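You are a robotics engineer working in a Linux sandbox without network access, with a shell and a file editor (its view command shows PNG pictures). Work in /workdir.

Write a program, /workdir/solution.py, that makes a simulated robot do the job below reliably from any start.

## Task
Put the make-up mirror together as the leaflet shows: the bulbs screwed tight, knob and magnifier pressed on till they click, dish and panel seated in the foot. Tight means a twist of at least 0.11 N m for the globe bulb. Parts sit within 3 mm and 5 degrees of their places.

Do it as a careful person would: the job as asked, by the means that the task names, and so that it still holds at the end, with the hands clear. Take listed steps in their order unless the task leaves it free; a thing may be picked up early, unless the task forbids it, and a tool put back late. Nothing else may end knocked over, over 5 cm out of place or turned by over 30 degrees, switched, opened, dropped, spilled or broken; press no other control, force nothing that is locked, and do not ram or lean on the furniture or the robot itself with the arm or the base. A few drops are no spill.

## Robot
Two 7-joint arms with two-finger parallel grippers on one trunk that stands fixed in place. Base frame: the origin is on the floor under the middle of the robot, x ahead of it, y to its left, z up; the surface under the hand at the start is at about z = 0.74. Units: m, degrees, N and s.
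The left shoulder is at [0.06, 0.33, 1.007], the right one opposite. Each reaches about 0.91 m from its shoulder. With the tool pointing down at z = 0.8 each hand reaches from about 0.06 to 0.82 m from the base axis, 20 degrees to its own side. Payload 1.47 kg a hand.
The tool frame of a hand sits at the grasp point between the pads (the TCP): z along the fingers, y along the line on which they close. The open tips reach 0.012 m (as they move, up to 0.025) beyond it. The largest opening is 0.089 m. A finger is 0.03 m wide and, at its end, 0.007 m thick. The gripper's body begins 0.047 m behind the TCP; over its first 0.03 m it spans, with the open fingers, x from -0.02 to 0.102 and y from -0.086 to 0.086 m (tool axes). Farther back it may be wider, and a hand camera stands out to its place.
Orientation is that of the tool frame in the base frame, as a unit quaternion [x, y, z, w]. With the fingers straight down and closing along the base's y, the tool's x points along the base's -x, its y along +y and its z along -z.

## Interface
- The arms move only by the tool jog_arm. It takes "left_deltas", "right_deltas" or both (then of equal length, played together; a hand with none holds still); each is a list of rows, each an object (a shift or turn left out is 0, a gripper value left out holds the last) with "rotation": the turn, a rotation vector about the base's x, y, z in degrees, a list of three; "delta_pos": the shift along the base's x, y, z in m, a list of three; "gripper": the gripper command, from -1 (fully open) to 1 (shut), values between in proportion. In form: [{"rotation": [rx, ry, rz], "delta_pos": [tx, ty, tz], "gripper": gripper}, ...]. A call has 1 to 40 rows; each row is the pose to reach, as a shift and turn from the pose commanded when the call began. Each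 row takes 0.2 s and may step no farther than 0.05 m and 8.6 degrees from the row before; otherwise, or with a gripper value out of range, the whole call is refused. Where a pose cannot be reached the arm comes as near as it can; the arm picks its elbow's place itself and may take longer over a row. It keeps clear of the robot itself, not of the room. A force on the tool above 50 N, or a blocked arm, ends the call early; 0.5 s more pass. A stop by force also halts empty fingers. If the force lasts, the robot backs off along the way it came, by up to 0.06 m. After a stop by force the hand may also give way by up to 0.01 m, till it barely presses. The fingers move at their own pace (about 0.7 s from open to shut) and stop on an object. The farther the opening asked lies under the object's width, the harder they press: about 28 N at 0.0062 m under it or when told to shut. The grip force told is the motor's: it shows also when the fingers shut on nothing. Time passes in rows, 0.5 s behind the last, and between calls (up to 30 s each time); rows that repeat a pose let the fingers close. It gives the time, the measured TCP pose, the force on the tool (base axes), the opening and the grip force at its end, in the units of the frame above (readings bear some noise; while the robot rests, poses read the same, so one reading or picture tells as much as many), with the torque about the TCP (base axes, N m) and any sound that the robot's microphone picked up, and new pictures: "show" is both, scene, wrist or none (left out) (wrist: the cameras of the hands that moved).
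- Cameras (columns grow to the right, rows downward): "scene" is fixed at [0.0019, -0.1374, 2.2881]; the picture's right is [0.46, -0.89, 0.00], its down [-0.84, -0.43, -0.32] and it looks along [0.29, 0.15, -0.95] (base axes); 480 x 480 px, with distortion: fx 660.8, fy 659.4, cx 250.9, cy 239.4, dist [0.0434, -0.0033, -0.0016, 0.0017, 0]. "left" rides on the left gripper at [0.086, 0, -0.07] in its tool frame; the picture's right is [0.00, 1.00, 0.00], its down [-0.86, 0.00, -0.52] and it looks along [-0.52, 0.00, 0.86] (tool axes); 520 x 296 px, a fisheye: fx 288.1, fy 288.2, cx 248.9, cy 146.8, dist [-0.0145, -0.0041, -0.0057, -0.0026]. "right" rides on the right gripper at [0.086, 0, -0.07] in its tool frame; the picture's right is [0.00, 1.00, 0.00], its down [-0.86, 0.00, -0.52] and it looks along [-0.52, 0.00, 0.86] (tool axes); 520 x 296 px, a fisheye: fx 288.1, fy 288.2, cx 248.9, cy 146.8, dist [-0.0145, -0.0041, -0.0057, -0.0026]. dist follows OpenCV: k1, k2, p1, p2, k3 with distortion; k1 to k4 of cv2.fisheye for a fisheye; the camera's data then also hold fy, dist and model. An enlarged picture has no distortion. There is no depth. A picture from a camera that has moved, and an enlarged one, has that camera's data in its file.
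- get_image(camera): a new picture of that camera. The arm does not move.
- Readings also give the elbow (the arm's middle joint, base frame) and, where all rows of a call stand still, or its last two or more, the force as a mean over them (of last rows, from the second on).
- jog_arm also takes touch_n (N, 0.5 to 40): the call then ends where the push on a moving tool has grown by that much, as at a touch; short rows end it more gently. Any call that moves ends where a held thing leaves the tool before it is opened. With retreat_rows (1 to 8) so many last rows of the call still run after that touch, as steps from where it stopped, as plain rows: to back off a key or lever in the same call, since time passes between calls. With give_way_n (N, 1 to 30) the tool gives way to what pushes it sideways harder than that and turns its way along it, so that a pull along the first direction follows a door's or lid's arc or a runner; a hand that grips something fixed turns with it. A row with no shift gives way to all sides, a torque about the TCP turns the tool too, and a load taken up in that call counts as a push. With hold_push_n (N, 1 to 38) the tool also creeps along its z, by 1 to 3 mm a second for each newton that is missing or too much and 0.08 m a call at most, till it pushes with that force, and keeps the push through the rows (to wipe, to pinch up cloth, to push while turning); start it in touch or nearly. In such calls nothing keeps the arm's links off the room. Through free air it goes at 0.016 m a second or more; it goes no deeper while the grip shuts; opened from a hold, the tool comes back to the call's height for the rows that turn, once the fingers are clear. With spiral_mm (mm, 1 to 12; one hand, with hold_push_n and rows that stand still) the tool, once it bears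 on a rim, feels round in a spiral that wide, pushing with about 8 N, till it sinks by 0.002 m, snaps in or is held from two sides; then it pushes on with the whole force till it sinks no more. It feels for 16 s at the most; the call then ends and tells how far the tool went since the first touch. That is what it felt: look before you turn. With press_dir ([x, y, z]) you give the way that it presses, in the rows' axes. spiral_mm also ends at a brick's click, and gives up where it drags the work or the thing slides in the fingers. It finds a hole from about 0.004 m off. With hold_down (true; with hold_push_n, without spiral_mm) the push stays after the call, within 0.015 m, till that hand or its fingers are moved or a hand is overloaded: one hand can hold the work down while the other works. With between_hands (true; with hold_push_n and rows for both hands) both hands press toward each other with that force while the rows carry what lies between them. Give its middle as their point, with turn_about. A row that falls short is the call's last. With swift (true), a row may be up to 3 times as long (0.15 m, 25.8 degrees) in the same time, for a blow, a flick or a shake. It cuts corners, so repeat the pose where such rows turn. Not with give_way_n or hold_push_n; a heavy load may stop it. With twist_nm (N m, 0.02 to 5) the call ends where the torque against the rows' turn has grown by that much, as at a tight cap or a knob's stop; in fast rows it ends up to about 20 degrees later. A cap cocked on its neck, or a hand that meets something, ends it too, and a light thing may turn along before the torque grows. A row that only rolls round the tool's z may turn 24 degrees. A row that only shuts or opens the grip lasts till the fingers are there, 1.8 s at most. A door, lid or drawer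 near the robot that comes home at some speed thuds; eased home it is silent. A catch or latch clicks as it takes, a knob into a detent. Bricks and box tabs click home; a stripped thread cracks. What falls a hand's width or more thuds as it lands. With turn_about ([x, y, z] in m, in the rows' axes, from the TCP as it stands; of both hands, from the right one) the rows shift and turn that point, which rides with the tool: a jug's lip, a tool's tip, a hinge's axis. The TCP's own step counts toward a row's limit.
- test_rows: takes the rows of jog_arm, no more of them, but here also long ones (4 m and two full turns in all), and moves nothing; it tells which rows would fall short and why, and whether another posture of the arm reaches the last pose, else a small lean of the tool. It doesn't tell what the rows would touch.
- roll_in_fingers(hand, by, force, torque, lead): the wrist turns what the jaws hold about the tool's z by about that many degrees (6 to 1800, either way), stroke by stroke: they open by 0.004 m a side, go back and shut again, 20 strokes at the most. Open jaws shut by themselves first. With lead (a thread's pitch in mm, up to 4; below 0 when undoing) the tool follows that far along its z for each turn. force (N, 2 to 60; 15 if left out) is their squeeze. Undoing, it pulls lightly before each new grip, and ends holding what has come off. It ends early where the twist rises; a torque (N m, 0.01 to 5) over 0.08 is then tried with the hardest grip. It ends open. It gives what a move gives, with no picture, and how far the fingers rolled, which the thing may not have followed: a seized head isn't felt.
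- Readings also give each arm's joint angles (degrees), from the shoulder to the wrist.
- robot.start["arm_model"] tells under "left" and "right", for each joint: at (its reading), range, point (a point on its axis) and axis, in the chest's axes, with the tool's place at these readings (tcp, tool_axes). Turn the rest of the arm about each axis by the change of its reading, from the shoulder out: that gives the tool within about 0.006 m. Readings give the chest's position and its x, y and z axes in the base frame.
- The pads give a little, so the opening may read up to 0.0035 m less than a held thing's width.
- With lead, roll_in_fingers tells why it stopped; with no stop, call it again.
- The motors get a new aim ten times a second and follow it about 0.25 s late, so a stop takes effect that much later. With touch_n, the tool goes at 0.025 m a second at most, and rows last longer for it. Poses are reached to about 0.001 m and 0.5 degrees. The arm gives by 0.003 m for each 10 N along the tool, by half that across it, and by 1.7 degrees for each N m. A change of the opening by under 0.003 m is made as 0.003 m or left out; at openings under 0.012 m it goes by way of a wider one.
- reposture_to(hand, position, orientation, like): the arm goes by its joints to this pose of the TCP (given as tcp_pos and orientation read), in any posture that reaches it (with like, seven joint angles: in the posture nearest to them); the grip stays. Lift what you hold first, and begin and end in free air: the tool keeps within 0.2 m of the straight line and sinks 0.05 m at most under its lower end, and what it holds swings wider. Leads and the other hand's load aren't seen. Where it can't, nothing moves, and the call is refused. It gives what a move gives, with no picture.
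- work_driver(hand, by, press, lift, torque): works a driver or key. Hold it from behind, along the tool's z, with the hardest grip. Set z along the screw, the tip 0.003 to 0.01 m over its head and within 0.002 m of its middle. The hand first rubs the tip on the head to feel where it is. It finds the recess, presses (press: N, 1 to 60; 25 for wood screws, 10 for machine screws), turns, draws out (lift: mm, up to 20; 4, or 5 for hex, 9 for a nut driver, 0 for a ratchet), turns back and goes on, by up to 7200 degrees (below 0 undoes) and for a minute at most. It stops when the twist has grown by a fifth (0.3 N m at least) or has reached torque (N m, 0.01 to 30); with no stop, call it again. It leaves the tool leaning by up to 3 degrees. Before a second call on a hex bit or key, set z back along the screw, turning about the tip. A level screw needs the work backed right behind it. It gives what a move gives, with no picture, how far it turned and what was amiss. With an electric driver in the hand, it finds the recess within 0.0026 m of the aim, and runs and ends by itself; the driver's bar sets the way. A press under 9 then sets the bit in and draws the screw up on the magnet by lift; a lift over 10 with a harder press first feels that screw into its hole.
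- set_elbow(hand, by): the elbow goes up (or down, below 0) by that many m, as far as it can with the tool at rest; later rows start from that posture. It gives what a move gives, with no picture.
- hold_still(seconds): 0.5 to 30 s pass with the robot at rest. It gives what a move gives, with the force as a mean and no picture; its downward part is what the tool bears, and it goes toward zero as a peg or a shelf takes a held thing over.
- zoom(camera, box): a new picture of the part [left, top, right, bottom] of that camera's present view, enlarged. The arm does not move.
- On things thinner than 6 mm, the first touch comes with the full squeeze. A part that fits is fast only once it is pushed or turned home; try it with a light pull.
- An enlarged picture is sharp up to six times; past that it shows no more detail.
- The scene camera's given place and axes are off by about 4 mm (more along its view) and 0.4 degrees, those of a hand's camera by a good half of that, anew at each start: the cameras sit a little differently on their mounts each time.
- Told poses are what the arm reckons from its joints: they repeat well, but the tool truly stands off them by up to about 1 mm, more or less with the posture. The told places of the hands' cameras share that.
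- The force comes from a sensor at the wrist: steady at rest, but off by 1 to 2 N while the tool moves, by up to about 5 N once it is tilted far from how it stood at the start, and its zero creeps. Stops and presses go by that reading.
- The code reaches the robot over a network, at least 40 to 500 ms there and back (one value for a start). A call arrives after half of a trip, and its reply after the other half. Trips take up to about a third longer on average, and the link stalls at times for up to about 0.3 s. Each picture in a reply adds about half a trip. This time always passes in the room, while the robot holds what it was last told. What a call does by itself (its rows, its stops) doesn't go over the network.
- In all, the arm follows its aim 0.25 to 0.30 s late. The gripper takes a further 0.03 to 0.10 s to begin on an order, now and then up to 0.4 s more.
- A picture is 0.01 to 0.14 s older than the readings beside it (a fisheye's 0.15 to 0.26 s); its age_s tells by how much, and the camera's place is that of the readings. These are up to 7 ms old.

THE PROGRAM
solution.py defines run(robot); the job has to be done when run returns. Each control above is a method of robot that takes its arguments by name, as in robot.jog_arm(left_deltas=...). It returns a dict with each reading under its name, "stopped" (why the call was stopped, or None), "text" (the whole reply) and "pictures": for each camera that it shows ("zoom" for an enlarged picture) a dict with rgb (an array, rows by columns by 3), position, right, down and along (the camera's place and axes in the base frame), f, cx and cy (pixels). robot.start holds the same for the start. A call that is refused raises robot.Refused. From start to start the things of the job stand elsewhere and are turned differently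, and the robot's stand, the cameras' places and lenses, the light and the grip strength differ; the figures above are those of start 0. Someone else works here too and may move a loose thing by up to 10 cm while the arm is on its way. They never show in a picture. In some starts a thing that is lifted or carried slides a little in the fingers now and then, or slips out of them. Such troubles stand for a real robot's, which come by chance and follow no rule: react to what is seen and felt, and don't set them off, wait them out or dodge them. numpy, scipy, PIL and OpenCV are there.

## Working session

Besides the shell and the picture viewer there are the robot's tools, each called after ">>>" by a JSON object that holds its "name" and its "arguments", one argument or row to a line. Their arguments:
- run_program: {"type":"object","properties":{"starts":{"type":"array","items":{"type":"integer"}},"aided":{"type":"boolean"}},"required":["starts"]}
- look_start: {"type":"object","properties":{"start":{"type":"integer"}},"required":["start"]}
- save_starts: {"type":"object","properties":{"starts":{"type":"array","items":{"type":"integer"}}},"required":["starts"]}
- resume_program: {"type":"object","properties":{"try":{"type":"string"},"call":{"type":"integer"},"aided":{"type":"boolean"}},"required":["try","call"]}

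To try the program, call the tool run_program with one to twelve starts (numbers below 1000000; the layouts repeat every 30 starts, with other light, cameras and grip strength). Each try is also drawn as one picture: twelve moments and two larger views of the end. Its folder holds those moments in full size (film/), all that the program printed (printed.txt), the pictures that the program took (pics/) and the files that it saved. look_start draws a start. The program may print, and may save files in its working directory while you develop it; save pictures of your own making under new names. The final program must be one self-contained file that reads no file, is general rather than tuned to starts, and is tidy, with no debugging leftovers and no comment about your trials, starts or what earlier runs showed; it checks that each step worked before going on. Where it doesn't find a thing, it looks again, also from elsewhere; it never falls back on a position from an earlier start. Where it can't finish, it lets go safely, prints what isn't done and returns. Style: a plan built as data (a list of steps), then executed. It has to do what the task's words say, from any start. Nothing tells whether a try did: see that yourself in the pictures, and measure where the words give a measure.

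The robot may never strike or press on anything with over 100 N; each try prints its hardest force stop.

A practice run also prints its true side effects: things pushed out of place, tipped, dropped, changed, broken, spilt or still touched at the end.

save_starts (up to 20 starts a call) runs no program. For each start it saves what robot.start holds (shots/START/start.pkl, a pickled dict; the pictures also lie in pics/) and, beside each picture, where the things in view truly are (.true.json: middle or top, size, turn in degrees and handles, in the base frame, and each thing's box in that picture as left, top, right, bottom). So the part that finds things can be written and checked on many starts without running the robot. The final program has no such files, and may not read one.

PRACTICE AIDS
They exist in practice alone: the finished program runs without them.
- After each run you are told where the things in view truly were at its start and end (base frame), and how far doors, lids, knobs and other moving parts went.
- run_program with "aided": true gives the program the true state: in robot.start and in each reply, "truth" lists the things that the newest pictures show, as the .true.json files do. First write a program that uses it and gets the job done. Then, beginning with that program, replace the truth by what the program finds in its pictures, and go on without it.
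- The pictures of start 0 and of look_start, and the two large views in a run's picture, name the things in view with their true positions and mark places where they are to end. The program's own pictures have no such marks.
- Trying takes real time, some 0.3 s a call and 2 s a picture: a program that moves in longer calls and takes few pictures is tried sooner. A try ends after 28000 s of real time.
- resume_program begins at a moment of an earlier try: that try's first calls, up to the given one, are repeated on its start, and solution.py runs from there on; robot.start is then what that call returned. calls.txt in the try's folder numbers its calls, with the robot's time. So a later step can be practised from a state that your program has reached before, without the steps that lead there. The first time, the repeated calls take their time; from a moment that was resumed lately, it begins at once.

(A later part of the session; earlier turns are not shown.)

```bash
cd /workdir/dev && cat src/10_geometry.py src/20_arm.py
```

```text
"""Puts the lighted make-up mirror together in the order of its leaflet.

The hand cameras find every part by fitting its outline to the edges in their pictures; the
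parts are looked at again just before each grasp and each fit. Lengths are in m, angles in
degrees (joint angles in radians), forces in N.
"""
import heapq
from contextlib import suppress
from dataclasses import dataclass
from itertools import product

import cv2
import numpy as np
from scipy.ndimage import map_coordinates, maximum_filter
from scipy.optimize import least_squares
from scipy.spatial.transform import Rotation

X, Y, Z = np.eye(3)


class Trouble(Exception):
    """A step did not work; it may be tried again."""


class NoRoom(Trouble):
    """None of the ways to do a thing is within reach and clear."""


# ------------------------------------------------------------------------------- geometry

def unit(v):
    v = np.asarray(v, float)
    return v / np.linalg.norm(v, axis=-1, keepdims=True)


def distance(a, b):
    return float(np.linalg.norm(np.subtract(a, b)))


def angle_between(a, b):
    return float(np.degrees(np.arccos(np.clip(unit(a) @ unit(b), -1, 1))))


def turn(axis, degrees):
    return Rotation.from_rotvec(unit(axis) * degrees, degrees=True).as_matrix()


def heading(azimuth, elevation=0.0):
    a, e = np.radians([azimuth, elevation])
    return np.array([np.cos(a) * np.cos(e), np.sin(a) * np.cos(e), np.sin(e)])


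def azimuth_of(v):
    return float(np.degrees(np.arctan2(v[1], v[0])))


def axes(z, x):
    """The orientation with this z axis and with its x axis as near to x as can be."""
    z = unit(z)
    x = unit(x - z * (z @ x))
    return np.column_stack([x, np.cross(z, x), z])


class Pose:
    """A place and an orientation. Called with points, it takes them out of its own frame."""

    def __init__(self, p=(0, 0, 0), R=np.eye(3)):
        self.p, self.R = np.array(p, float), np.array(R, float)
        self.x, self.y, self.z = self.R.T

    def __call__(self, points):
        return np.asarray(points, float) @ self.R.T + self.p

    def __matmul__(self, other):
        return Pose(self(other.p), self.R @ other.R)

    def inv(self):
        return Pose(-self.p @ self.R, self.R.T)

    def shifted(self, by):
        return Pose(self.p + by, self.R)

    def turned(self, axis, degrees, about):
        R = turn(axis, degrees)
        return Pose(about + R @ (self.p - about), R @ self.R)

    def nudged(self, six):
        """Shifted by six[:3] and turned by the rotation vector six[3:] (rad), in its own axes."""
        return self @ Pose(six[:3], Rotation.from_rotvec(six[3:]).as_matrix())

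    def turn_to(self, other):
        return Rotation.from_matrix(other.R @ self.R.T).as_rotvec(degrees=True)

    def toward(self, other, share):
        R = Rotation.from_rotvec(self.turn_to(other) * share, degrees=True).as_matrix()
        return Pose(self.p + share * (other.p - self.p), R @ self.R)


def flat(p, azimuth):
    return Pose(p, turn(Z, azimuth))


class Solid:
    """A box, a cylinder round its z axis or a ball: round in none, two or three axes."""

    def __init__(self, pose, half, rounded=0, rims=(-1, 1)):
        self.pose, self.half, self.rounded, self.rims = pose, np.array(half, float), rounded, rims
        self.reach = np.abs(pose.R) @ self.half if rounded < 3 else self.half

    def moved(self, pose, grown=0.0):
        return Solid(pose @ self.pose, self.half + grown, self.rounded)

    def distance(self, points):
        local = (points - self.pose.p) @ self.pose.R
        d = np.abs(local) - self.half
        if self.rounded:
            d = d[:, self.rounded - 1:]
            d[:, 0] = np.linalg.norm(local[:, :self.rounded], axis=1) - self.half[0]
        return np.linalg.norm(np.maximum(d, 0), axis=1) + np.minimum(d.max(axis=1), 0)

    def hides(self, points, eye):
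        """Which of the points cannot be seen from the eye because of this solid."""
        start, way = (points - self.pose.p) @ self.pose.R, (eye - points) @ self.pose.R + 1e-12
        half, k = np.maximum(self.half - 0.0002, 0), self.rounded
        ends = (-half - start) / way, (half - start) / way
        enter, leave = np.minimum(*ends), np.maximum(*ends)
        if k:
            a, b = (way[:, :k] ** 2).sum(axis=1), (start * way)[:, :k].sum(axis=1)
            c = (start[:, :k] ** 2).sum(axis=1) - half[0] ** 2
            root = np.sqrt(np.maximum(b * b - a * c, 0))
            enter[:, 0], leave[:, 0] = (-b - root) / a, (-b + root) / a
        return np.maximum(enter.max(axis=1), 0) < np.minimum(leave.min(axis=1), 1)

    def outline(self, eye):
        """Points along the edges and the contour as seen from the eye, and their directions."""
        eye, (x, y, z) = self.pose.inv()(eye), self.half
        if self.rounded == 3:
            share = (x / np.linalg.norm(eye)) ** 2
            points, ways = circle(x * np.sqrt(max(1 - share, 0.01)))
            R = axes(eye, np.array([0.8, 0.53, 0.28]))
            parts = [(points @ R.T + share * eye, ways @ R.T)]
        elif self.rounded == 2:
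            points, ways = circle(x)
            parts = [(points + end * Z, ways) for end in {rim * z for rim in self.rims}]
            spread = np.degrees(np.arccos(min(1.0, x / (np.hypot(*eye[:2]) + 1e-9))))
            sides = [x * heading(azimuth_of(eye) + s * spread) for s in (-1, 1) if z and spread]
            parts += [stroke(side - z * Z, side + z * Z) for side in sides]
        else:
            corners = lattice(*[sorted({-h, h}) for h in self.half])
            parts = [stroke(a, b) for i, a in enumerate(corners) for b in corners[:i]
                     if np.count_nonzero(a - b) == 1]
        points, ways = map(np.vstack, zip(*parts, np.empty((2, 0, 3))))
        return self.pose(points), ways @ self.pose.R.T


class Spindle:
    """A surface that is turned round the z axis; its profile is rows of z and radius."""

    def __init__(self, *profile):
        corners = np.array(profile)
        self.z = np.arange(corners[0, 0], corners[-1, 0], 0.0009)
        self.radius = np.interp(self.z, *corners.T)
        self.slope = np.gradient(self.radius, self.z)

    def outline(self, eye):
        """Points along its contour as seen from the eye, and their directions."""
        cos = (self.radius + self.slope * (eye[2] - self.z)) / (np.hypot(*eye[:2]) + 1e-9)
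        z, radius, slope, cos = np.tile([self.z, self.radius, self.slope, cos], 2)
        around = np.arctan2(eye[1], eye[0]) + np.repeat([-1, 1], len(self.z)) * np.arccos(cos.clip(-1, 1))
        normals = np.column_stack([np.cos(around), np.sin(around), -slope])
        points = np.column_stack([radius[:, None] * normals[:, :2], z])
        return points[abs(cos) < 1], unit(np.cross(normals, points - eye)[abs(cos) < 1])


def stroke(a, b):
    count = int(np.ceil(np.sqrt(distance(a, b) / 0.0004)))
    shares = 0.04 + 0.92 * (np.arange(count) + 0.5) / count
    return a + np.outer(shares, np.subtract(b, a)), np.tile(unit(np.subtract(b, a)), (count, 1))


def circle(radius):
    around = np.linspace(0, 2 * np.pi, int(np.sqrt(radius / 1e-5)), endpoint=False)
    spokes = np.column_stack([np.cos(around), np.sin(around), 0 * around])
    return radius * spokes, np.cross(Z, spokes)


def block(xs, ys, zs=(0, 0)):
    low, high = np.array([xs, ys, zs], float).T
    return Solid(Pose((low + high) / 2), np.abs(high - low) / 2)


def drum(radius, zs=(0, 0), at=(0, 0), rims=(-1, 1)):
    return Solid(Pose([*at, np.mean(zs)]), (radius, radius, np.ptp(zs) / 2), 2, rims)


def ball(radius, at=(0, 0, 0)):
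    return Solid(Pose(at), (radius,) * 3, 3)


def gaps(balls, solids, most):
    """How near the balls (rows of x, y, z, radius) come to each solid, or most if no nearer."""
    points, radii = balls[:, :3], balls[:, 3]
    low, high = (points - radii[:, None]).min(axis=0), (points + radii[:, None]).max(axis=0)
    middles = np.array([solid.pose.p for solid in solids])
    reaches = np.array([solid.reach for solid in solids])
    result = np.full(len(solids), most)
    for i in np.flatnonzero((np.maximum(low - middles, middles - high) - reaches).max(axis=1) < most):
        result[i] = min(most, (solids[i].distance(points) - radii).min())
    return result


def gap(balls, solids, most=0.06):
    return gaps(balls, solids, most).min()


def balls_at(points, radius=0.0):
    points = np.atleast_2d(points)
    return np.column_stack([points, np.broadcast_to(radius, len(points))])


def carried(pose, balls):
    return balls_at(pose(balls[:, :3]), balls[:, 3])


def lattice(xs, ys, zs):
    return np.stack(np.meshgrid(xs, ys, zs, indexing="ij"), axis=-1).reshape(-1, 3)


# ------------------------------------------------------------------------- the robot's body

FULL_OPENING = 0.089
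CAMERA_ON_TOOL = Pose([0.086, 0, -0.07], axes([-0.516, 0, 0.8565], Y))


def fingertip(opening):
    """How far the fingertips reach beyond the TCP; they swing on links."""
    return np.sqrt(0.057 ** 2 - (opening / 2 - 0.008) ** 2) - 0.0315


def finger_points(opening):
    """Points on the finger of the tool's +y side: pad, rib, pivots and knuckle."""
    y, z = opening / 2, fingertip(opening)
    knuckle = np.interp(opening, [0, 0.033, FULL_OPENING], [0.052, 0.068, 0.087])
    behind = np.interp(opening, [0, 0.033, FULL_OPENING], [0.038, 0.045, 0.068])
    return np.vstack([
        lattice(np.linspace(-0.0155, 0.0155, 13), [y, y + 0.0035, y + 0.007], [z]),
        lattice(np.linspace(-0.0155, 0.0155, 5), [y, y + 0.007], z - np.linspace(0.006, 0.04, 6)),
        lattice(np.linspace(-0.008, 0.008, 5), [y + 0.0135], z - np.linspace(0.01, 0.04, 5)),
        lattice([-0.014, 0.014], [y + 0.018], [z - 0.045]),
        lattice([-0.011, 0.011], [y + 0.025], [z - 0.052]),
        lattice([-0.011, 0.011], [y + 0.033], [z - 0.06]),
        lattice([-0.007, 0.007], [knuckle], [-behind, -behind - 0.006])])


def finger_edges(opening):
    """The straight edges of the fingers that the camera sees against the room."""
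    y, z = opening / 2 + 0.0001, fingertip(opening)
    ends = np.array([[[-0.0105, y, z - 0.0009], [0.0105, y, z - 0.0009]],
                     [[-0.015, y, z - 0.028], [-0.015, y, z - 0.005]],
                     [[0.0156, y + 0.00695, z - 0.016], [0.0156, y + 0.00695, z - 0.004]],
                     [[0.015, y + 0.003, z - 0.0014], [0.015, y + 0.006, z - 0.0014]]])
    return tuple(map(np.vstack, zip(*[stroke(*pair) for pair in (*ends, *ends * [1, -1, 1])])))


def finger_solids(opening):
    """The fingers as they stand in the camera's way."""
    y, z = opening / 2, fingertip(opening)
    parts = [(0.016, y, y + 0.007, z - 0.045, z), (0.009, y + 0.007, y + 0.0135, z - 0.045, z - 0.009),
             (0.016, y - 0.001, y + 0.028, z - 0.075, z - 0.036)]
    return [block((-x, x), (s * inner, s * outer), zs) for x, inner, outer, *zs in parts
            for s in (-1, 1)]


PALM = np.vstack([
    balls_at(lattice([-0.012, 0.012], np.linspace(-0.042, 0.042, 6), [-0.057, -0.075]), 0.012),
    balls_at(lattice([0], np.linspace(-0.022, 0.022, 3), [-0.095, -0.12]), 0.031),
    balls_at(lattice([0], [0], np.linspace(-0.14, -0.26, 7)), 0.045),
    balls_at(lattice([-0.052], [-0.017, 0, 0.017], [-0.086, -0.101, -0.116]), 0.006),
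    balls_at([[0.093, 0, -0.083], [0.07, 0, -0.097], [0.05, 0, -0.11]], [0.023, 0.009, 0.009])])


def hand_balls(opening):
    finger = finger_points(opening)
    return np.vstack([balls_at(finger), balls_at(finger * [1, -1, 1]), PALM])


class Chain:
    """Kinematics of one arm, for many postures at once."""

    def __init__(self, start, side):
        model = start["arm_model"][side]
        chest = Pose(start["chest position"], np.transpose(start["chest axes"]))
        self.zero = np.radians(model["at"])
        self.low, self.high = np.radians(model["range"]).T
        self.low[3] = np.radians(25)    # the arm will not straighten its elbow any farther
        self.points = chest(model["point"])
        self.axes = unit(np.array(model["axis"]) @ chest.R.T)
        self.tool = chest @ Pose(model["tcp"], axes(model["tool_axes"][2], model["tool_axes"][0]))
        self.cross = np.array([np.cross(np.eye(3), axis) for axis in self.axes])

    def forward(self, q):
        """Tool places, tool orientations, joint places and joint axes."""
        d = (np.atleast_2d(q) - self.zero)[..., None, None]
        turns = np.eye(3) + np.sin(d) * self.cross + (1 - np.cos(d)) * (self.cross @ self.cross)
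        R, shift = np.tile(np.eye(3), (len(d), 1, 1)), np.zeros((len(d), 3))
        points, directions = np.empty((2, len(d), 7, 3))
        for i in range(7):
            points[:, i], directions[:, i] = R @ self.points[i] + shift, R @ self.axes[i]
            R = R @ turns[:, i]
            shift = points[:, i] - R @ self.points[i]
        return R @ self.tool.p + shift, R @ self.tool.R, points, directions

    def pose(self, q):
        p, R = self.forward(q)[:2]
        return Pose(p[0], R[0])

    def solve(self, pose, seeds, rounds=25):
        """Postures that reach the pose, each with the third joint of its seed; which do."""
        q = np.array(seeds, float)
        for _ in range(rounds):
            p, R, points, directions = self.forward(q)
            spin = Rotation.from_matrix(pose.R @ R.transpose(0, 2, 1)).as_rotvec()
            error = np.hstack([pose.p - p, 0.3 * spin])
            size = np.linalg.norm(error, axis=1)
            if size.max() < 1e-4:
                break
            J = np.concatenate([np.cross(directions, p[:, None] - points), 0.3 * directions], 2)
            J[:, 2] = 0
            damping = (1e-6 + 0.01 * size)[:, None, None] * np.eye(6)
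            normal = J.transpose(0, 2, 1) @ J + damping
            step = (J @ np.linalg.solve(normal, error[..., None]))[..., 0]
            q += step / np.maximum(1, np.abs(step).max(axis=1, keepdims=True) / 0.5)
        return q, size < 3e-4

    def slack(self, q):
        """Degrees left to the nearest end of a joint."""
        return np.degrees(np.minimum(q - self.low, self.high - q).min(axis=-1))

    def postures(self, pose):
        toward = pose.p - 0.25 * pose.z - self.points[0]
        swing = np.radians(azimuth_of(toward)) * np.sign(self.axes[0, 2])
        seeds = [[swing - third, 0.2, third, 2.0, fifth, sixth, 0]
                 for third in np.radians(np.arange(-60, 61, 15))
                 for fifth, sixth in ((0, 1.2), (1.8, 1.4), (-1.8, 1.4), (0, -0.8))]
        q, good = self.solve(pose, seeds)
        q[:, ::2] = (q[:, ::2] + np.pi) % (2 * np.pi) - np.pi
        q = q[good & (self.slack(q) > 4)]
        return q[np.unique(np.round(q, 1) + 0.0, axis=0, return_index=True)[1]]

    def link_balls(self, q):
        """Balls round the upper arm, elbow, forearm and wrist; the joints bulge outward."""
        _, _, points, directions = self.forward(q)
        shoulder, elbow, wrist = points[0, [1, 3, 5]]
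        at_shoulder, at_elbow, at_wrist = np.sign(shoulder[1]) * directions[0, [1, 3, 5]]
        along = unit(directions[0, 4] * (directions[0, 4] @ (wrist - elbow)))
< truncated lines 356-383 >
...ed

    def read(self, reply):
        own = {key[len(self.side) + 1:]: value for key, value in reply.items()
               if key.startswith(self.side + "_")}
        self.pose = Pose(own["tcp_pos"], Rotation.from_quat(own["orientation"]).as_matrix())
        self.q = np.radians(own["joint angles"])
        self.force, self.torque = np.array(own["wrist_force"]), np.array(own["torque"])
        self.opening = own["width"]

    def call(self, control, **arguments):
        try:
            reply = getattr(self.robot, control)(**arguments)
        except self.robot.Refused as refusal:
            raise Trouble(f"{control} was refused: {refusal}") from None
        if self.side + "_tcp_pos" in reply:
            self.read(reply)
            self.other.read(reply)
        self.snaps += "snap" in reply["text"].partition("heard:")[2]
        return reply

    def rest(self, seconds=0.5):
        return self.call("hold_still", seconds=seconds)

    # Straight moves.

    def play(self, rows, **options):
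        """Plays rows of (pose, opening or None). Returns the reply of the last call."""
        for first in range(0, len(rows), 40):
            deltas = []
            for pose, opening in rows[first:first + 40]:
                deltas.append({"delta_pos": (pose.p - self.aim.p).tolist(),
                               "rotation": self.aim.turn_to(pose).tolist()})
                if opening is not None:
                    deltas[-1]["gripper"] = float(np.clip(1 - 2 * opening / FULL_OPENING, -1, 1))
            reply = self.call("jog_arm", **{self.side + "_deltas": deltas}, **options)
            if "out of reach" in reply["text"]:
                self.aim = self.pose
                raise Trouble(f"the {self.side} hand fell short of a pose")
            if reply["stopped"]:
                self.aim = self.pose
                if not options:
                    raise Trouble(f"the {self.side} hand was stopped: {reply['stopped']}")
                break
            self.aim = pose
        return reply

    def line(self, goal, step=0.025, swing=7.0, opening=None, **options):
        """Goes straight to the goal, by at most step and swing in each row."""
        rows = max(1.0, distance(goal.p, self.aim.p) / step,
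                   np.linalg.norm(self.aim.turn_to(goal)) / swing)
        shares = np.linspace(0, 1, int(np.ceil(rows)) + 1)[1:]
        return self.play([(self.aim.toward(goal, s), opening) for s in shares], **options)

    def shift(self, by, **options):
        return self.line(self.aim.shifted(by), **options)

    def settle_at(self, goal, **options):
        """Goes to the goal through free air and takes up what the servo leaves over."""
        self.aim = self.pose
        self.line(goal, **options)
        if distance(goal.p, self.pose.p) > 0.0005:
            self.shift(goal.p - self.pose.p)
        self.aim = self.pose

    def touch(self, by, force, step=0.002):
        """Feels its way along a shift. Tells whether it met something."""
        return bool(self.shift(by, step=step, touch_n=force)["stopped"])

    def push(self, force, rows=8, **options):
        """Presses with that force, along the tool unless the options give another way."""
        self.play([(self.aim, None)] * rows, hold_push_n=force, **options)
        self.aim = self.pose

    def open(self, opening):
        return self.play([(self.aim, opening)])

    def grip(self, width):
        """Shuts the fingers and checks that they hold something of that width."""
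        self.open(0)
        self.width = width
        if not self.holds():
            raise Trouble(f"the fingers stopped at {self.opening:.4f} m, not at {width} m")

    def holds(self):
        return -0.004 < self.opening - self.width < 0.002

    def take_over(self, thing):
        """Notes that the thing is in the fingers; they draw a light one to their middle."""
        self.held = thing
        thing.put(thing.pose, self)
        if thing.kind.cell < 0.002:
            thing.local.p[1] = 0

    def release(self, carrier=None, by=0.009):
        """Opens a little and leaves what it held to stand, or to go with the carrier."""
        if self.held:
            self.held.put(self.held.pose, carrier)
        self.held, self.aim = None, self.pose
        self.open(min(self.width + by, FULL_OPENING))

    def withdraw(self):
        """Goes back to the free pose from which it came."""
        self.aim = self.pose
        if self.way_out and distance(self.way_out.p, self.pose.p) > 0.003:
            self.line(self.way_out, step=0.015)
        self.way_out = None

    # Moves through free air.

    def solids(self):
        """This arm as the other one has to keep clear of it."""
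        shoulder = self.chain.points[0]
        hand = balls_at([[0, 0, 0.005], [0, 0.03, -0.06], [0, -0.03, -0.06], [0.09, 0, -0.085],
                         [-0.01, 0, -0.11], [0, 0, -0.17], [0, 0, -0.23]],
                        [0.02 + self.opening / 2, 0.035, 0.035, 0.025, 0.055, 0.048, 0.048])
        balls = np.vstack([self.chain.link_balls(self.q), carried(self.pose, hand)])
        return [ball(row[3], row[:3]) for row in balls] + [self.column, ball(0.11, shoulder)]

    def obstacles(self, skip=()):
        return self.room.solids([*skip, self.held]) + self.other.solids()

    def balls(self, opening=None, loaded=True):
        """The hand and what it holds, in the tool frame."""
        hand = hand_balls(self.opening if opening is None else opening)
        if not (self.held and loaded):
            return hand
        return np.vstack([hand, carried(self.held.local, self.held.kind.balls())])

    def link_gap(self, q, solids):
        links = self.chain.link_balls(q)
        return min(gap(links, solids), gap(links[-7:], [self.column]))

    def posture(self, poses, skip=()):
        """The cost and the joints of the best posture from which to follow these poses."""
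        track = [self.chain.postures(poses[0])]
        if not len(track[0]):
            return np.inf, None
        good = np.ones(len(track[0]), bool)
        for pose in poses[1:]:
            q, solved = self.chain.solve(pose, track[-1])
            good &= solved & (self.chain.slack(q) > 4) & (np.abs(q - track[-1]).max(axis=1) < 1.2)
            track.append(q)
        solids, best = self.obstacles(skip), (np.inf, None)
        for way in np.stack(track, axis=1)[good]:
            room = min(self.link_gap(q, solids) for q in way[[0, len(way) // 2, -1]])
            elbow = self.chain.forward(way)[2][:, 3, 2].min()
            cost = (np.abs(way[0] - self.q) @ [0.4, 0.4, 0.3, 0.3, 0.3, 0.3, 0.1]
                    + 60 * max(0.0, 0.04 - room) + 8 * max(0.0, 1.2 - elbow) + 0.5 * abs(way[0, 2])
                    + 0.08 * max(0.0, 15 - self.chain.slack(way * [1, 1, 1, 1, 1, 1, 0]).min())
                    + (len(poses) > 1) * 8 * max(0.0, 0.45 - np.abs(way[:, 5]).min()))
            if room > 0.01 and cost < best[0]:
                best = (cost, way[0])
        return best

    def can_follow(self, poses):
        """Whether straight moves take the hand through these poses from its present posture."""
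        q = self.q[None]
        for pose in poses:
            q, solved = self.chain.solve(pose, q)
            if not solved[0] or self.chain.slack(q[0]) < 2:
                return False
        return True

    def rate(self, options, opening=None, skip=()):
        """Of options, each a cost and a row of poses, the cheapest that the arm can follow
        without touching anything; what it holds has to be clear only at the first pose.
        Returns the whole cost, the poses and the posture to begin in."""
        hands = self.balls(opening), self.balls(opening, loaded=False)
        solids, rated, best = self.obstacles(skip), [], (np.inf, None, None)
        for cost, poses in options:
            room = np.full(len(solids), 0.012)
            for i in reversed(range(len(poses))):
                room = np.minimum(room, gaps(carried(poses[i], hands[i > 0]), solids, 0.012))
                if room.min() < 0.001:
                    break
            else:
                rated.append((cost + 3 * ((1 - room / 0.012) ** 2).sum(), poses))
        for cost, poses in sorted(rated, key=lambda option: option[0]):
            if cost + 0.5 < best[0]:
                extra, q = self.posture(poses, skip)
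                if cost + extra < best[0]:
                    best = (cost + extra, poses, q)
        return best

    def leg_is_clear(self, a, b, solids, hand, margin):
        count = 2 + int(np.abs(b - a).max() / 0.05)
        way = np.linspace(a, b, count)
        places, orientations = self.chain.forward(way)[:2]
        chord = np.linspace(places[0], places[-1], count)
        if (np.linalg.norm(places - chord, axis=1).max() > 0.16
                or places[:, 2].min() < min(places[[0, -1], 2].min() - 0.012, TABLE + 0.2)
                or places[:, 2].min() < places[[0, -1], 2].min() - 0.035):
            return False
        for i in np.argsort(np.abs(np.arange(count) - count / 2)):
            if (gap(carried(Pose(places[i], orientations[i]), hand), solids, margin) < margin
                    or i % 2 and self.link_gap(way[i], solids) < 0.008):
                return False
        return True

    def route(self, goal):
        """The shortest clear chain of postures to the goal posture, over raised stations."""
        solids, hand = self.obstacles(), self.balls()
        ends = [gap(carried(self.chain.pose(q), hand), solids) for q in (self.q, goal)]
        margin = min(0.022, 0.8 * min(ends) - 0.001)
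        if self.leg_is_clear(self.q, goal, solids, hand, margin):
            return [goal]
        stations = [self.q, goal]
        for share in (0, 0.25, 0.5, 0.75, 1):
            between = self.q + share * (goal - self.q)
            pose = self.chain.pose(between)
            home = unit((self.chain.points[0] + 0.25 * X - pose.p) * [1, 1, 0])
            for by in (0.05 * Z, 0.12 * Z, 0.22 * Z, -0.07 * pose.z, 0.06 * Z + 0.1 * home,
                       0.15 * Z + 0.18 * home, 0.1 * Z - 0.1 * X):
                q, solved = self.chain.solve(pose.shifted(by), [between])
                if solved[0] and self.chain.slack(q[0]) > 4:
                    stations.append(q[0])
        queue, reached = [(0.0, [0])], set()
        while queue:
            length, way = heapq.heappop(queue)
            if way[-1] in reached or len(way) > 1 and not self.leg_is_clear(
                    stations[way[-2]], stations[way[-1]], solids, hand, margin):
                continue
            if way[-1] == 1:
                return [stations[i] for i in way[1:]]
            reached.add(way[-1])
            for i in set(range(len(stations))) - reached:
                leg = 0.4 + np.linalg.norm(stations[i] - stations[way[-1]])
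                heapq.heappush(queue, (length + leg, way + [i]))
        raise Trouble(f"no clear way for the {self.side} arm")

    def swing_to(self, q, pose=None, splits=3):
        """Goes by the joints to a posture; in smaller legs where the robot refuses a long one."""
        goal = pose or self.chain.pose(q)
        try:
            reply = self.call("reposture_to", hand=self.side, position=goal.p.tolist(),
                              orientation=Rotation.from_matrix(goal.R).as_quat().tolist(),
                              like=np.degrees(q).tolist())
        except Trouble:
            if not splits:
                raise
            self.swing_to((self.q + q) / 2, None, splits - 1)
            return self.swing_to(q, pose, splits - 1)
        self.aim = self.pose
        if reply["stopped"]:
            raise Trouble(f"the {self.side} arm was stopped: {reply['stopped']}")

    def travel(self, pose, q):
        """Goes to the pose by the joints, round everything known to be in the room."""
        self.way_out = None
        for station in self.route(q)[:-1]:
            self.swing_to(station)
        self.swing_to(q, pose)

    def go(self, options, opening=None, skip=()):
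        """Travels to the beginning of the best of the options and returns its poses."""
        _, poses, q = self.rate(options, opening, skip)
        if poses is None:
            raise NoRoom(f"the {self.side} hand has no room")
        if opening is not None and opening < self.opening - 0.002:
            self.open(opening)
        self.travel(poses[0], q)
        if opening is not None and opening > self.opening + 0.002:
            self.open(opening)
        self.way_out = poses[0]
        self.rest()
        return poses

    def park(self):
        """Goes up and aside, out of the way of the work and of the other arm."""
        y = {"left": 0.5, "right": -0.25}[self.side]
        self.go([(0, [Pose([0.33, y, 1.08], axes(-Z, heading(azimuth)))])
                 for azimuth in range(0, 360, 45)])

    # The camera.

    def aim_camera(self, target, places, rolls=(0, 160, 180, 200)):
        """Brings the camera to one of the places, each with its cost, and turns it on the target."""
        self.go([(cost, [Pose(place, axes(target - place, np.cross(target - place, heading(roll))))
                         @ CAMERA_ON_TOOL.inv()]) for cost, place in places for roll in rolls])

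    def calibrate(self):
        """Finds how the camera sits on its mount, from where it sees the hand's own fingers."""
        views = []
        for opening, sides in ((0.033, [[1, -1]]), (FULL_OPENING, [[1], [-1]])):
            self.open(opening)
            self.rest()
            edges = finger_edges(self.opening)[0]
            views += [self.view(self.pose(edges[np.isin(np.sign(edges[:, 1]), side)]))
                      for side in sides]
        for view in views:
            view.screens = []
        told, fingers = views[0].told, OwnFingers("fingers", [], [], [])
        found = fit(fingers, told, views, [0.002, 0.002, 0.004, 0.25, 0.25, 0.25], reach=0.004)
        if found.match < 0.7:
            raise Trouble(f"the {self.side} camera does not see its fingers clearly")
        self.lens = found.pose.inv() @ told

    def view(self, around=None):
        """A picture of this hand's camera: all of it, or enlarged to hold these points."""
        if around is None:
            picture = self.call("get_image", camera=self.side)["pictures"][self.side]
            return View(picture, self)
        whole = self.first_picture
        height, width = whole["rgb"].shape[:2]
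        pixels = project(whole, (self.pose @ CAMERA_ON_TOOL @ self.lens).inv()(around))
        low, high = pixels.min(axis=0), pixels.max(axis=0)
        half = np.minimum(max(44.0, (high - low).max() / 2), [width / 2, height / 2])
        middle = np.clip((low + high) / 2, half, [width, height] - half)
        box = np.round(np.concatenate([middle - half, middle + half])).astype(int).tolist()
        return View(self.call("zoom", camera=self.side, box=box)["pictures"]["zoom"], self)
```

```bash
cd /workdir/dev && sed -n 122,160p src/20_arm.py; cat src/30_view.py src/40_kinds.py
```

```text
    def link_balls(self, q):
        """Balls round the upper arm, elbow, forearm and wrist; the joints bulge outward."""
        _, _, points, directions = self.forward(q)
        shoulder, elbow, wrist = points[0, [1, 3, 5]]
        at_shoulder, at_elbow, at_wrist = np.sign(shoulder[1]) * directions[0, [1, 3, 5]]
        along = unit(directions[0, 4] * (directions[0, 4] @ (wrist - elbow)))
        root, neck = wrist - 0.26 * along, wrist - 0.125 * along
        return np.vstack([
            balls_at(np.linspace(shoulder, points[0, 2], 5)[1:], 0.058),
            balls_at(np.linspace(shoulder - 0.09 * at_shoulder, (shoulder + elbow) / 2, 3), 0.06),
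            balls_at(np.linspace(elbow, elbow + 0.085 * at_elbow, 3), 0.055),
            balls_at(np.linspace(elbow + 0.085 * at_elbow, root + 0.04 * at_elbow, 3)[1:], 0.052),
            balls_at(np.linspace(root, neck, 4), 0.052),
            balls_at(np.linspace(neck + 0.03 * at_wrist, wrist + 0.07 * at_wrist, 3), 0.042),
            balls_at(np.linspace(wrist, wrist + 0.035 * at_wrist, 2), 0.047)])


class Arm:
    """One arm: its readings, its camera and its moves."""

    def __init__(self, robot, side, room):
        self.robot, self.side, self.room = robot, side, room
        self.chain = Chain(robot.start, side)
        self.first_picture = robot.start["pictures"][side]
        self.column = drum(0.07, (0, self.chain.points[0, 2]), self.chain.points[0, :2])
        self.wood = None                # the table's tints as this camera sees them
        self.lens = Pose()              # how the camera truly sits, against its told place
        self.held = None                # the thing that it carries
        self.width = 0.0                # how wide that is between the pads
        self.way_out = None             # the free pose from which it went in among things
        self.snaps = 0                  # how many catches it has heard
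        self.other = None
        self.read(robot.start)
        self.aim = self.pose            # the pose last commanded

    def read(self, reply):
        own = {key[len(self.side) + 1:]: value for key, value in reply.items()
               if key.startswith(self.side + "_")}
        self.pose = Pose(own["tcp_pos"], Rotation.from_quat(own["orientation"]).as_matrix())
# ------------------------------------------------------------------------------- pictures

def project(picture, local):
    """Pixels of points given in the camera's frame."""
    x, y, z = np.moveaxis(np.asarray(local), -1, 0)
    if picture.get("model") == "fisheye":
        r = np.maximum(np.hypot(x, y), 1e-9)
        t = np.minimum(np.arctan2(r, z), 1.3)
        scale = t * np.polyval([*picture["dist"][3::-1], 1], t * t) / r
    else:
        scale = 1 / np.maximum(z, 1e-6)
    return np.stack([picture["cx"] + picture["f"] * x * scale,
                     picture["cy"] + picture.get("fy", picture["f"]) * y * scale], axis=-1) - 0.5


def sample(image, pixels):
    """The image's values at pixels, given as an array of rows by columns by 2."""
    return cv2.remap(image, pixels.astype(np.float32), None, cv2.INTER_LINEAR,
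                     borderMode=cv2.BORDER_REPLICATE)


def tints(rgb):
    """Lightness, blueness and greenness, on scales along which the light only shifts them."""
    r, g, b = np.moveaxis(np.log(rgb + 4), -1, 0)
    return np.stack([(r + g + b) / 3, b - r, g - (r + b) / 2], axis=-1)


def ramp(value, none, full):
    return np.clip((value - none) / (full - none), 0, 1)


COLOURS = {     # how well tints, taken against those of the table's wood, go with each colour
    "wood": lambda l, b, g: ramp(np.abs(b), 0.14, 0.08) * ramp(np.abs(g), 0.08, 0.04),
    "white": lambda l, b, g: (ramp(b + 0.2 * ramp(l, 0.45, 0.65), 0.05, 0.14) * ramp(b, 0.5, 0.38)
                              * ramp(l, -0.5, -0.15) * ramp(g, -0.14, -0.08)),
    "blue": lambda l, b, g: ramp(b, 0.4, 0.55) * ramp(l, -1.1, -0.8),
    "pink": lambda l, b, g: ramp(g, -0.17, -0.3),
    "copper": lambda l, b, g: ramp(g, -0.03, -0.065) * ramp(g, -0.3, -0.2) * ramp(b, 0.1, 0.0),
    "dark": lambda l, b, g: ramp(l, -0.3, -0.7)}


class View:
    """A picture of a hand camera, with where it was taken from."""

    def __init__(self, picture, arm):
        self.picture, self.tool, self.opening = picture, arm.pose, arm.opening
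        self.told = Pose(picture["position"], axes(picture["along"], np.array(picture["right"])))
        self.camera = self.told @ arm.lens
        self.rgb = picture["rgb"].astype(np.float32)
        self.screens = [solid.moved(arm.pose, 0.001) for solid in finger_solids(arm.opening)]
        self.wood = self.find_wood() if arm.wood is None else arm.wood
        light, blue, green = self.wood
        usual = np.exp(light + np.array([-blue / 2, green, blue / 2]) - green / 3)
        mix = np.array([[1 / 3, 1 / 3, 1 / 3], [-0.7, 0, 0.7], [-0.5, 1, -0.5]], np.float32)
        self.tones = (self.rgb / usual.astype(np.float32)) @ mix.T
        self.softened = {}

    def find_wood(self):
        """The tints of the table: the warmest colour that covers much of the picture."""
        seen = tints(cv2.GaussianBlur(self.rgb, (0, 0), 2)).reshape(-1, 3)
        seen = seen[seen[:, 0] > np.percentile(seen[:, 0], 40)]
        return np.median(seen[np.abs(seen[:, 1] - np.percentile(seen[:, 1], 20)) < 0.05], axis=0)

    def pixels(self, points):
        return project(self.picture, self.camera.inv()(points))

    def density(self, points):
        """Pixels to a metre at these points."""
        return self.picture["f"] / np.linalg.norm(points - self.camera.p, axis=-1)

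    def shows(self, points, screens=()):
        pixels, size = self.pixels(points), self.rgb.shape[1::-1]
        shown = ((pixels > 2) & (pixels < np.subtract(size, 3))).all(axis=1)
        rays = unit(points - self.camera.p)
        for solid in [*self.screens, *screens]:
            toward = solid.pose.p - self.camera.p
            behind = shown & ((rays @ toward) ** 2 > toward @ toward - solid.half @ solid.half)
            if behind.any():
                shown[behind] = ~solid.hides(points[behind], self.camera.p)
        return shown

    def soft(self, blur, layer="tones"):
        level = max(0, int(round(2 * np.log2(blur / 0.8))))
        if (layer, level) not in self.softened:
            self.softened[layer, level] = cv2.GaussianBlur(getattr(self, layer), (0, 0),
                                                           0.8 * 2 ** (level / 2))
        return self.softened[layer, level]

    def colours(self, points, size):
        """Tints against the wood at a grid of points, each taken over a spot of that size."""
        soft = self.soft(size * self.density(points.mean(axis=(0, 1))), "rgb")
        return np.moveaxis(tints(sample(soft, self.pixels(points))) - self.wood, -1, 0)

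    def edges_near(self, points, ways, reach, contrast):
        """For points on an expected edge: its normal in the picture, how far along the normal
        the likeliest true edge lies (pixels), how clear it is (0 to 1) and the width searched."""
        pixels = self.pixels(points)
        along = unit(self.pixels(points + 1e-4 * ways) - pixels + 1e-12)
        normals = along[:, ::-1] * [1, -1]
        density = float(np.median(self.density(points)))
        width = max(1.3, reach * density)
        blur = max(0.8, width / 5, 0.00025 * density)
        count = int(np.ceil(3 * width / blur)) + 3
        steps = 0.7 * blur * np.arange(-count, count + 1)
        across = pixels[:, None] + steps[:, None] * normals[:, None]
        profile = np.mean([sample(self.soft(blur), across + blur * side * along[:, None])
                           for side in (-3, -1.5, 0, 1.5, 3)], axis=0)
        slope = np.linalg.norm((profile[:, 2:] - profile[:, :-2]) * contrast, axis=2)
        before, peak, after = slope[:, :-2], slope[:, 1:-1], slope[:, 2:]
        offsets = steps[2:-2] + 0.35 * blur * (before - after) / np.minimum(
            before - 2 * peak + after, -1e-6)
        clear = peak ** 2 / (peak ** 2 + 0.035 ** 2) * ((peak > before) & (peak >= after))
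        likely = np.sqrt(peak) * clear * np.exp(-0.5 * (offsets / width) ** 2)
        best = np.arange(len(points)), likely.argmax(axis=1)
        return normals, np.clip(offsets[best], steps[0], steps[-1]), clear[best], width


class Sighting:
    """Where a thing was found, how much of its outline was in view and how much of it matched."""

    def __init__(self, pose, seen=0.0, matched=()):
        self.pose, self.seen = pose, seen
        self.match = sum(matched) / max(1, len(matched))
        self.evidence = sum(matched) - 0.45 * len(matched)


def fit(kind, guess, views, slack, reach=0.002, screens=()):
    """Moves the guess till the kind's outline lies on the edges in the views; slack is how far
    off the guess may be in its own axes (m and degrees), reach how far away edges are sought."""
    slack = np.concatenate([slack[:3], np.radians(slack[3:])]) + 1e-7
    six, found = np.zeros(6), Sighting(guess)
    for width in np.geomspace(reach, 0.0004, 6):
        pose, rows, seen, matched = guess.nudged(six), [], [], []
        nearby = [guess.nudged(six + 1e-5 * e) for e in np.eye(6)]
        for view in views:
            points, ways = kind.outline(view, pose)
            own = np.ones(len(points), bool)
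            for solid in kind.body:
                own &= ~solid.hides(points, pose.inv()(view.camera.p))
            shown = own & view.shows(pose(points), screens)
            if shown.sum() < 6:
                continue
            points, ways = points[shown], ways[shown] @ pose.R.T
            normals, offsets, clear, searched = view.edges_near(pose(points), ways, width,
                                                                kind.contrast)
            pixels = view.pixels(pose(points))
            slopes = np.stack([((view.pixels(other(points)) - pixels) * normals).sum(axis=1)
                               for other in nearby], axis=1) * 1e5
            rows.append(np.column_stack([slopes / searched, offsets / searched, clear]))
            seen.append(shown.sum() / own.sum())
            matched += list(clear * (np.abs(offsets) < 1.3 * searched))
        if not rows:
            return Sighting(guess)
        rows, step = np.vstack(rows), np.zeros(6)
        slopes, offsets, clear = rows[:, :6], rows[:, 6], rows[:, 7]
        for spread in (1.0, 0.7, 0.5, 0.5):
            weights = 4 * clear / (1 + ((offsets - slopes @ step) / spread) ** 2)
            step = np.linalg.solve((slopes.T * weights) @ slopes + np.diag(slack ** -2),
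                                   (slopes.T * weights) @ offsets - six / slack ** 2)
        six = six + step
        found = Sighting(guess.nudged(six), max(seen), matched)
    return found


@dataclass(eq=False)
class Kind:
    """A kind of thing. Its frame lies in the face that is looked at, with z out of it."""
    name: str
    body: list              # the solids that it fills
    marks: list             # the solids whose edges show in a picture
    colours: list           # rows of a colour, a weight (below 0: ruled out) and points in the face
    height: float = 0.0     # of its frame above what it lies on
    period: float = 360     # the turn after which it looks the same; 0 if it is round
    cell: float = 0.0015    # the grid on which it is searched
    least: tuple = (0.55, 0.85)     # how well outline and colours have to match
    contrast: tuple = (1, 1, 1)     # the weights of lightness, blueness and greenness at its edges

    def outline(self, view, pose):
        """Points on its edges and their directions, in its own frame."""
        eye = pose.inv()(view.camera.p)
        return map(np.vstack, zip(*[mark.outline(eye) for mark in self.marks]))

    def balls(self):
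        """Points and balls that stand for its body when it is carried."""
        return np.vstack([balls_at(solid.pose.p, solid.half[0]) if solid.rounded == 3
                          else balls_at(solid.outline(1e3 * Z)[0][::2]) for solid in self.body])

    def colour_match(self, view, pose, screens=()):
        """From 0 to 1: how well the colours in the view go with the thing at that pose."""
        total, weights = 0.0, 1e-6
        for colour, weight, points in self.colours:
            points = pose(points)[view.shows(pose(points), screens)]
            if len(points):
                share = COLOURS[colour](*view.colours(points[None], self.cell / 2)).mean()
                total += abs(weight) * (share if weight > 0 else 1 - share)
                weights += abs(weight)
        return total / weights

    def scan(self, view, plane, span, turns=180, count=3, screens=()):
        """The likeliest poses in a plane, up to span (m, in x and y) from its middle and up to
        turns degrees from its x axis."""
        points, ways = map(np.vstack, zip(*[mark.outline(1e3 * Z) for mark in self.marks]))
        keep = (np.abs(points[:, 2]) < 0.004) & (np.abs(ways[:, 2]) < 0.5)
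        points, ways = points[keep], ways[keep]
        size = np.linalg.norm(np.vstack([points, *[c[2] for c in self.colours]]), axis=1).max()
        rim = int(size / self.cell) + 2
        xs, ys = (np.arange(-n, n + 1) * self.cell
                  for n in (np.multiply(span, np.ones(2)) / self.cell).astype(int) + rim)
        grid = plane(lattice(xs, ys, [0])).reshape(len(xs), len(ys), 3)
        shown = view.shows(grid.reshape(-1, 3), screens).reshape(len(xs), len(ys))
        if not shown.any():
            return []
        shown = cv2.erode(shown.astype(np.float32), np.ones((3, 3)))
        top = sample(view.soft(0.5 * self.cell * view.density(plane.p)), view.pixels(grid))
        slope = np.gradient(top, axis=0) + 1j * np.gradient(top, axis=1)
        grain = (slope ** 2).sum(axis=2) / ((np.abs(slope) ** 2).sum(axis=2) + 0.03 ** 2)
        tint = view.colours(grid, self.cell / 2)
        layers = [(-grain.real, points, (ways[:, 0] + 1j * ways[:, 1]) ** 2),
                  (-grain.imag, points, (ways[:, 0] + 1j * ways[:, 1]) ** 2 / 1j)]
        layers += [(weight * (COLOURS[colour](*tint) - (weight < 0)), spots, None)
                   for colour, weight, spots in self.colours]
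        layers = [(cv2.GaussianBlur((image * shown).astype(np.float32), (0, 0), 0.8), *rest)
                  for image, *rest in layers]
        step = np.degrees(2.2 * self.cell / size)
        half = min(turns, self.period / 2)
        yaws = np.linspace(-half, half, 2 * int(np.ceil(half / step)) + 1)
        scores = np.zeros((len(yaws), len(xs), len(ys)), np.float32)
        for score, yaw in zip(scores, yaws):
            for image, spots, phases in layers:
                kernel = np.zeros((2 * rim + 1,) * 2, np.float32)
                cells = np.round((spots @ turn(Z, yaw).T)[:, :2] / self.cell).astype(int) + rim
                values = 1 if phases is None else 1.5 * (phases * np.exp(2j * np.radians(yaw))).real
                np.add.at(kernel, tuple(cells.T), values / len(spots))
                score += cv2.filter2D(image, -1, kernel, borderType=cv2.BORDER_CONSTANT)
        scores = scores[:, rim:-rim, rim:-rim]
        best = scores.max(axis=0)
        peaks = np.argwhere((best == maximum_filter(best, 7)) & (best > 0.4))
        peaks = sorted(peaks, key=lambda peak: -best[tuple(peak)])[:count]
        return [plane @ flat([xs[i + rim], ys[j + rim], 0], yaws[scores[:, i, j].argmax()])
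                for i, j in peaks]

class OwnFingers(Kind):
    """The fingers that a hand camera sees, in the frame of the camera as it is told."""

    def outline(self, view, pose):
        (points, ways), hand = finger_edges(view.opening), view.told.inv() @ view.tool
        return hand(points), ways @ hand.R.T



# ------------------------------------------------------------------------------ the parts

TABLE = 0.74


def both(half):
    return -half, half


def spots(xs, ys):
    return lattice(xs, ys, [0])


def ring(radius):
    return circle(radius)[0][::2]


SLOT, RECESS, SHAFT = np.array([[0, 0.014, 0], [-0.036, -0.03, 0], [0.036, -0.03, 0]])
FOOT = Kind(
    "foot",
    [block(both(0.1), both(0.057), (-0.034, 0)), drum(0.003, (0, 0.01), SHAFT[:2])],
    [block(both(0.1), both(0.057)), block(both(0.036), (0.0075, 0.0205)),
     block((-0.063, -0.009), (-0.048, -0.012))],
    [("white", 0.7, np.vstack([spots(both(0.088), [-0.045, 0, 0.045]),
                               spots([-0.04, 0, 0.04], [0.032, 0.047]), spots([0.01], [-0.04])])),
     ("white", -0.3, spots(np.linspace(-0.028, 0.028, 5), [0.014]))],
    height=0.034, cell=0.004, least=(0.75, 0.8))

SOCKETS = spots(both(0.086), [-0.08, 0, 0.08])
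PEG = np.array([0.026, -0.07, 0])
TAB_END = np.array([0, -0.148, -0.009])
PANEL = Kind(
    "panel",
    [block(both(0.11), both(0.12), (-0.018, 0)), block(both(0.035), (-0.148, -0.12), (-0.015, -0.003))],
    [block(both(0.11), both(0.12)), block(both(0.062), both(0.106)),
     block(both(0.035), (-0.148, -0.11), (-0.003, -0.003)),
     *[drum(0.0132, at=socket[:2]) for socket in SOCKETS]],
    [("white", 0.7, spots([-0.1, -0.072, 0.072, 0.1], [-0.11, -0.05, -0.03, 0.03, 0.05, 0.11])),
     ("white", -0.3, SOCKETS), ("copper", 0.1, spots([-0.025, 0, 0.025], [-0.14]))],
    height=0.048, cell=0.005, least=(0.72, 0.75))
FOAM = Kind("foam", [block(both(0.07), both(0.09), (-0.048, -0.018))], [], [])

HOLES = spots([-0.062, 0, 0.062], [0.015, 0.072])
TRAY = Kind(
    "tray",
    [block(both(0.082), (-0.0035, 0.0905), (-0.017, 0)),
     block(both(0.115), both(0.1075), (-0.017, -0.013)),
     *[block(both(0.115), (s * 0.1035, s * 0.1075), (-0.017, 0.001)) for s in (-1, 1)],
     *[block((s * 0.111, s * 0.115), both(0.1075), (-0.017, 0.001)) for s in (-1, 1)]],
    [block(both(0.111), both(0.1035), (0.001, 0.001)), block(both(0.082), (-0.0035, 0.0905)),
     *[drum(0.0065, at=hole[:2]) for hole in HOLES]],
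    [("blue", 0.7, np.vstack([spots(both(0.103), np.linspace(-0.09, 0.09, 6)),
                              spots(np.linspace(-0.07, 0.07, 5), [-0.095, -0.025])])),
     ("blue", -0.3, spots([-0.07, -0.03, 0.03, 0.07], [0.01, 0.045, 0.08]))],
    height=0.017, cell=0.004, least=(0.5, 0.8))

KNOB = Kind("knob", [drum(0.0124, (-0.017, -0.001)), drum(0.0115, (-0.001, 0))],
            [drum(0.0115), drum(0.0122, (-0.017, -0.001), rims=[-1])],
            [("copper", 0.6, np.vstack([ring(0.004), ring(0.009)])), ("pink", -0.2, ring(0.016)),
             ("white", -0.2, ring(0.004))], height=0.017, period=0)
DISH = Kind("dish", [block(both(0.0255), both(0.0165), (-0.0235, -0.0005))],
            [block(both(0.0258), both(0.0168), (-0.0235, -0.0005)), block(both(0.0232), both(0.0143))],
            [("pink", 1.0, spots(np.linspace(-0.022, 0.022, 5), [-0.013, 0, 0.013]))],
            height=0.024, period=180, contrast=(0.3, 0.3, 2.5))
MAGNIFIER = Kind("magnifier", [drum(0.0258, (-0.014, -0.001))],
                 [drum(0.023), drum(0.0258, (-0.014, -0.001))],
                 [("dark", 0.6, ring(0.0247)), ("wood", -0.2, ring(0.012)),
                  ("blue", -0.2, ring(0.012))], height=0.014, period=0, least=(0.6, 0.68))
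GLOBE = Kind("bulb", [ball(0.0165)], [ball(0.0165)],
             [("white", 0.7, np.vstack([ring(0.004), ring(0.011)])), ("white", -0.3, ring(0.024))],
             height=0.0165, period=0, least=(0.5, 0.91))
BULB = Kind(    # its z runs from the middle of the globe to the thread
    "bulb",
    [ball(0.0165), drum(0.0122, (0.008, 0.0116)), drum(0.0112, (0.011, 0.0142)),
     drum(0.0105, (0.014, 0.0219)), drum(0.0054, (0.0219, 0.0298)), drum(0.0027, (0.0298, 0.0326))],
    [ball(0.0165), Spindle((0.0098, 0.0133), (0.011, 0.0124), (0.015, 0.011), (0.0215, 0.0105)),
     drum(0.0105, (0.0219, 0.0219)), Spindle((0.0232, 0.0054), (0.0298, 0.0054), (0.0326, 0.0027)),
     drum(0.0027, (0.0326, 0.0326))],
    [("white", 0.7, np.vstack([ring(0.007) + z * Z for z in (0.017, 0.02)])),
     ("wood", -0.15, ring(0.003) + 0.027 * Z), ("blue", -0.15, ring(0.003) + 0.027 * Z)],
    height=0.0165, period=0)
LEAFLET = Kind(
    "leaflet", [block(both(0.215), (0, 0.2), (0, 0.27))], [block(both(0.21), (0, 0))],
    [("white", 0.5, spots(np.linspace(-0.2, 0.2, 21), [0.007, 0.014])),
     ("wood", 0.3, spots(np.linspace(-0.2, 0.2, 21), [-0.012, -0.024])),
     ("wood", 0.2, spots([-0.245, -0.225, 0.225, 0.245], [-0.005, 0.008]))], cell=0.004, least=(0.6, 0.85))
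```

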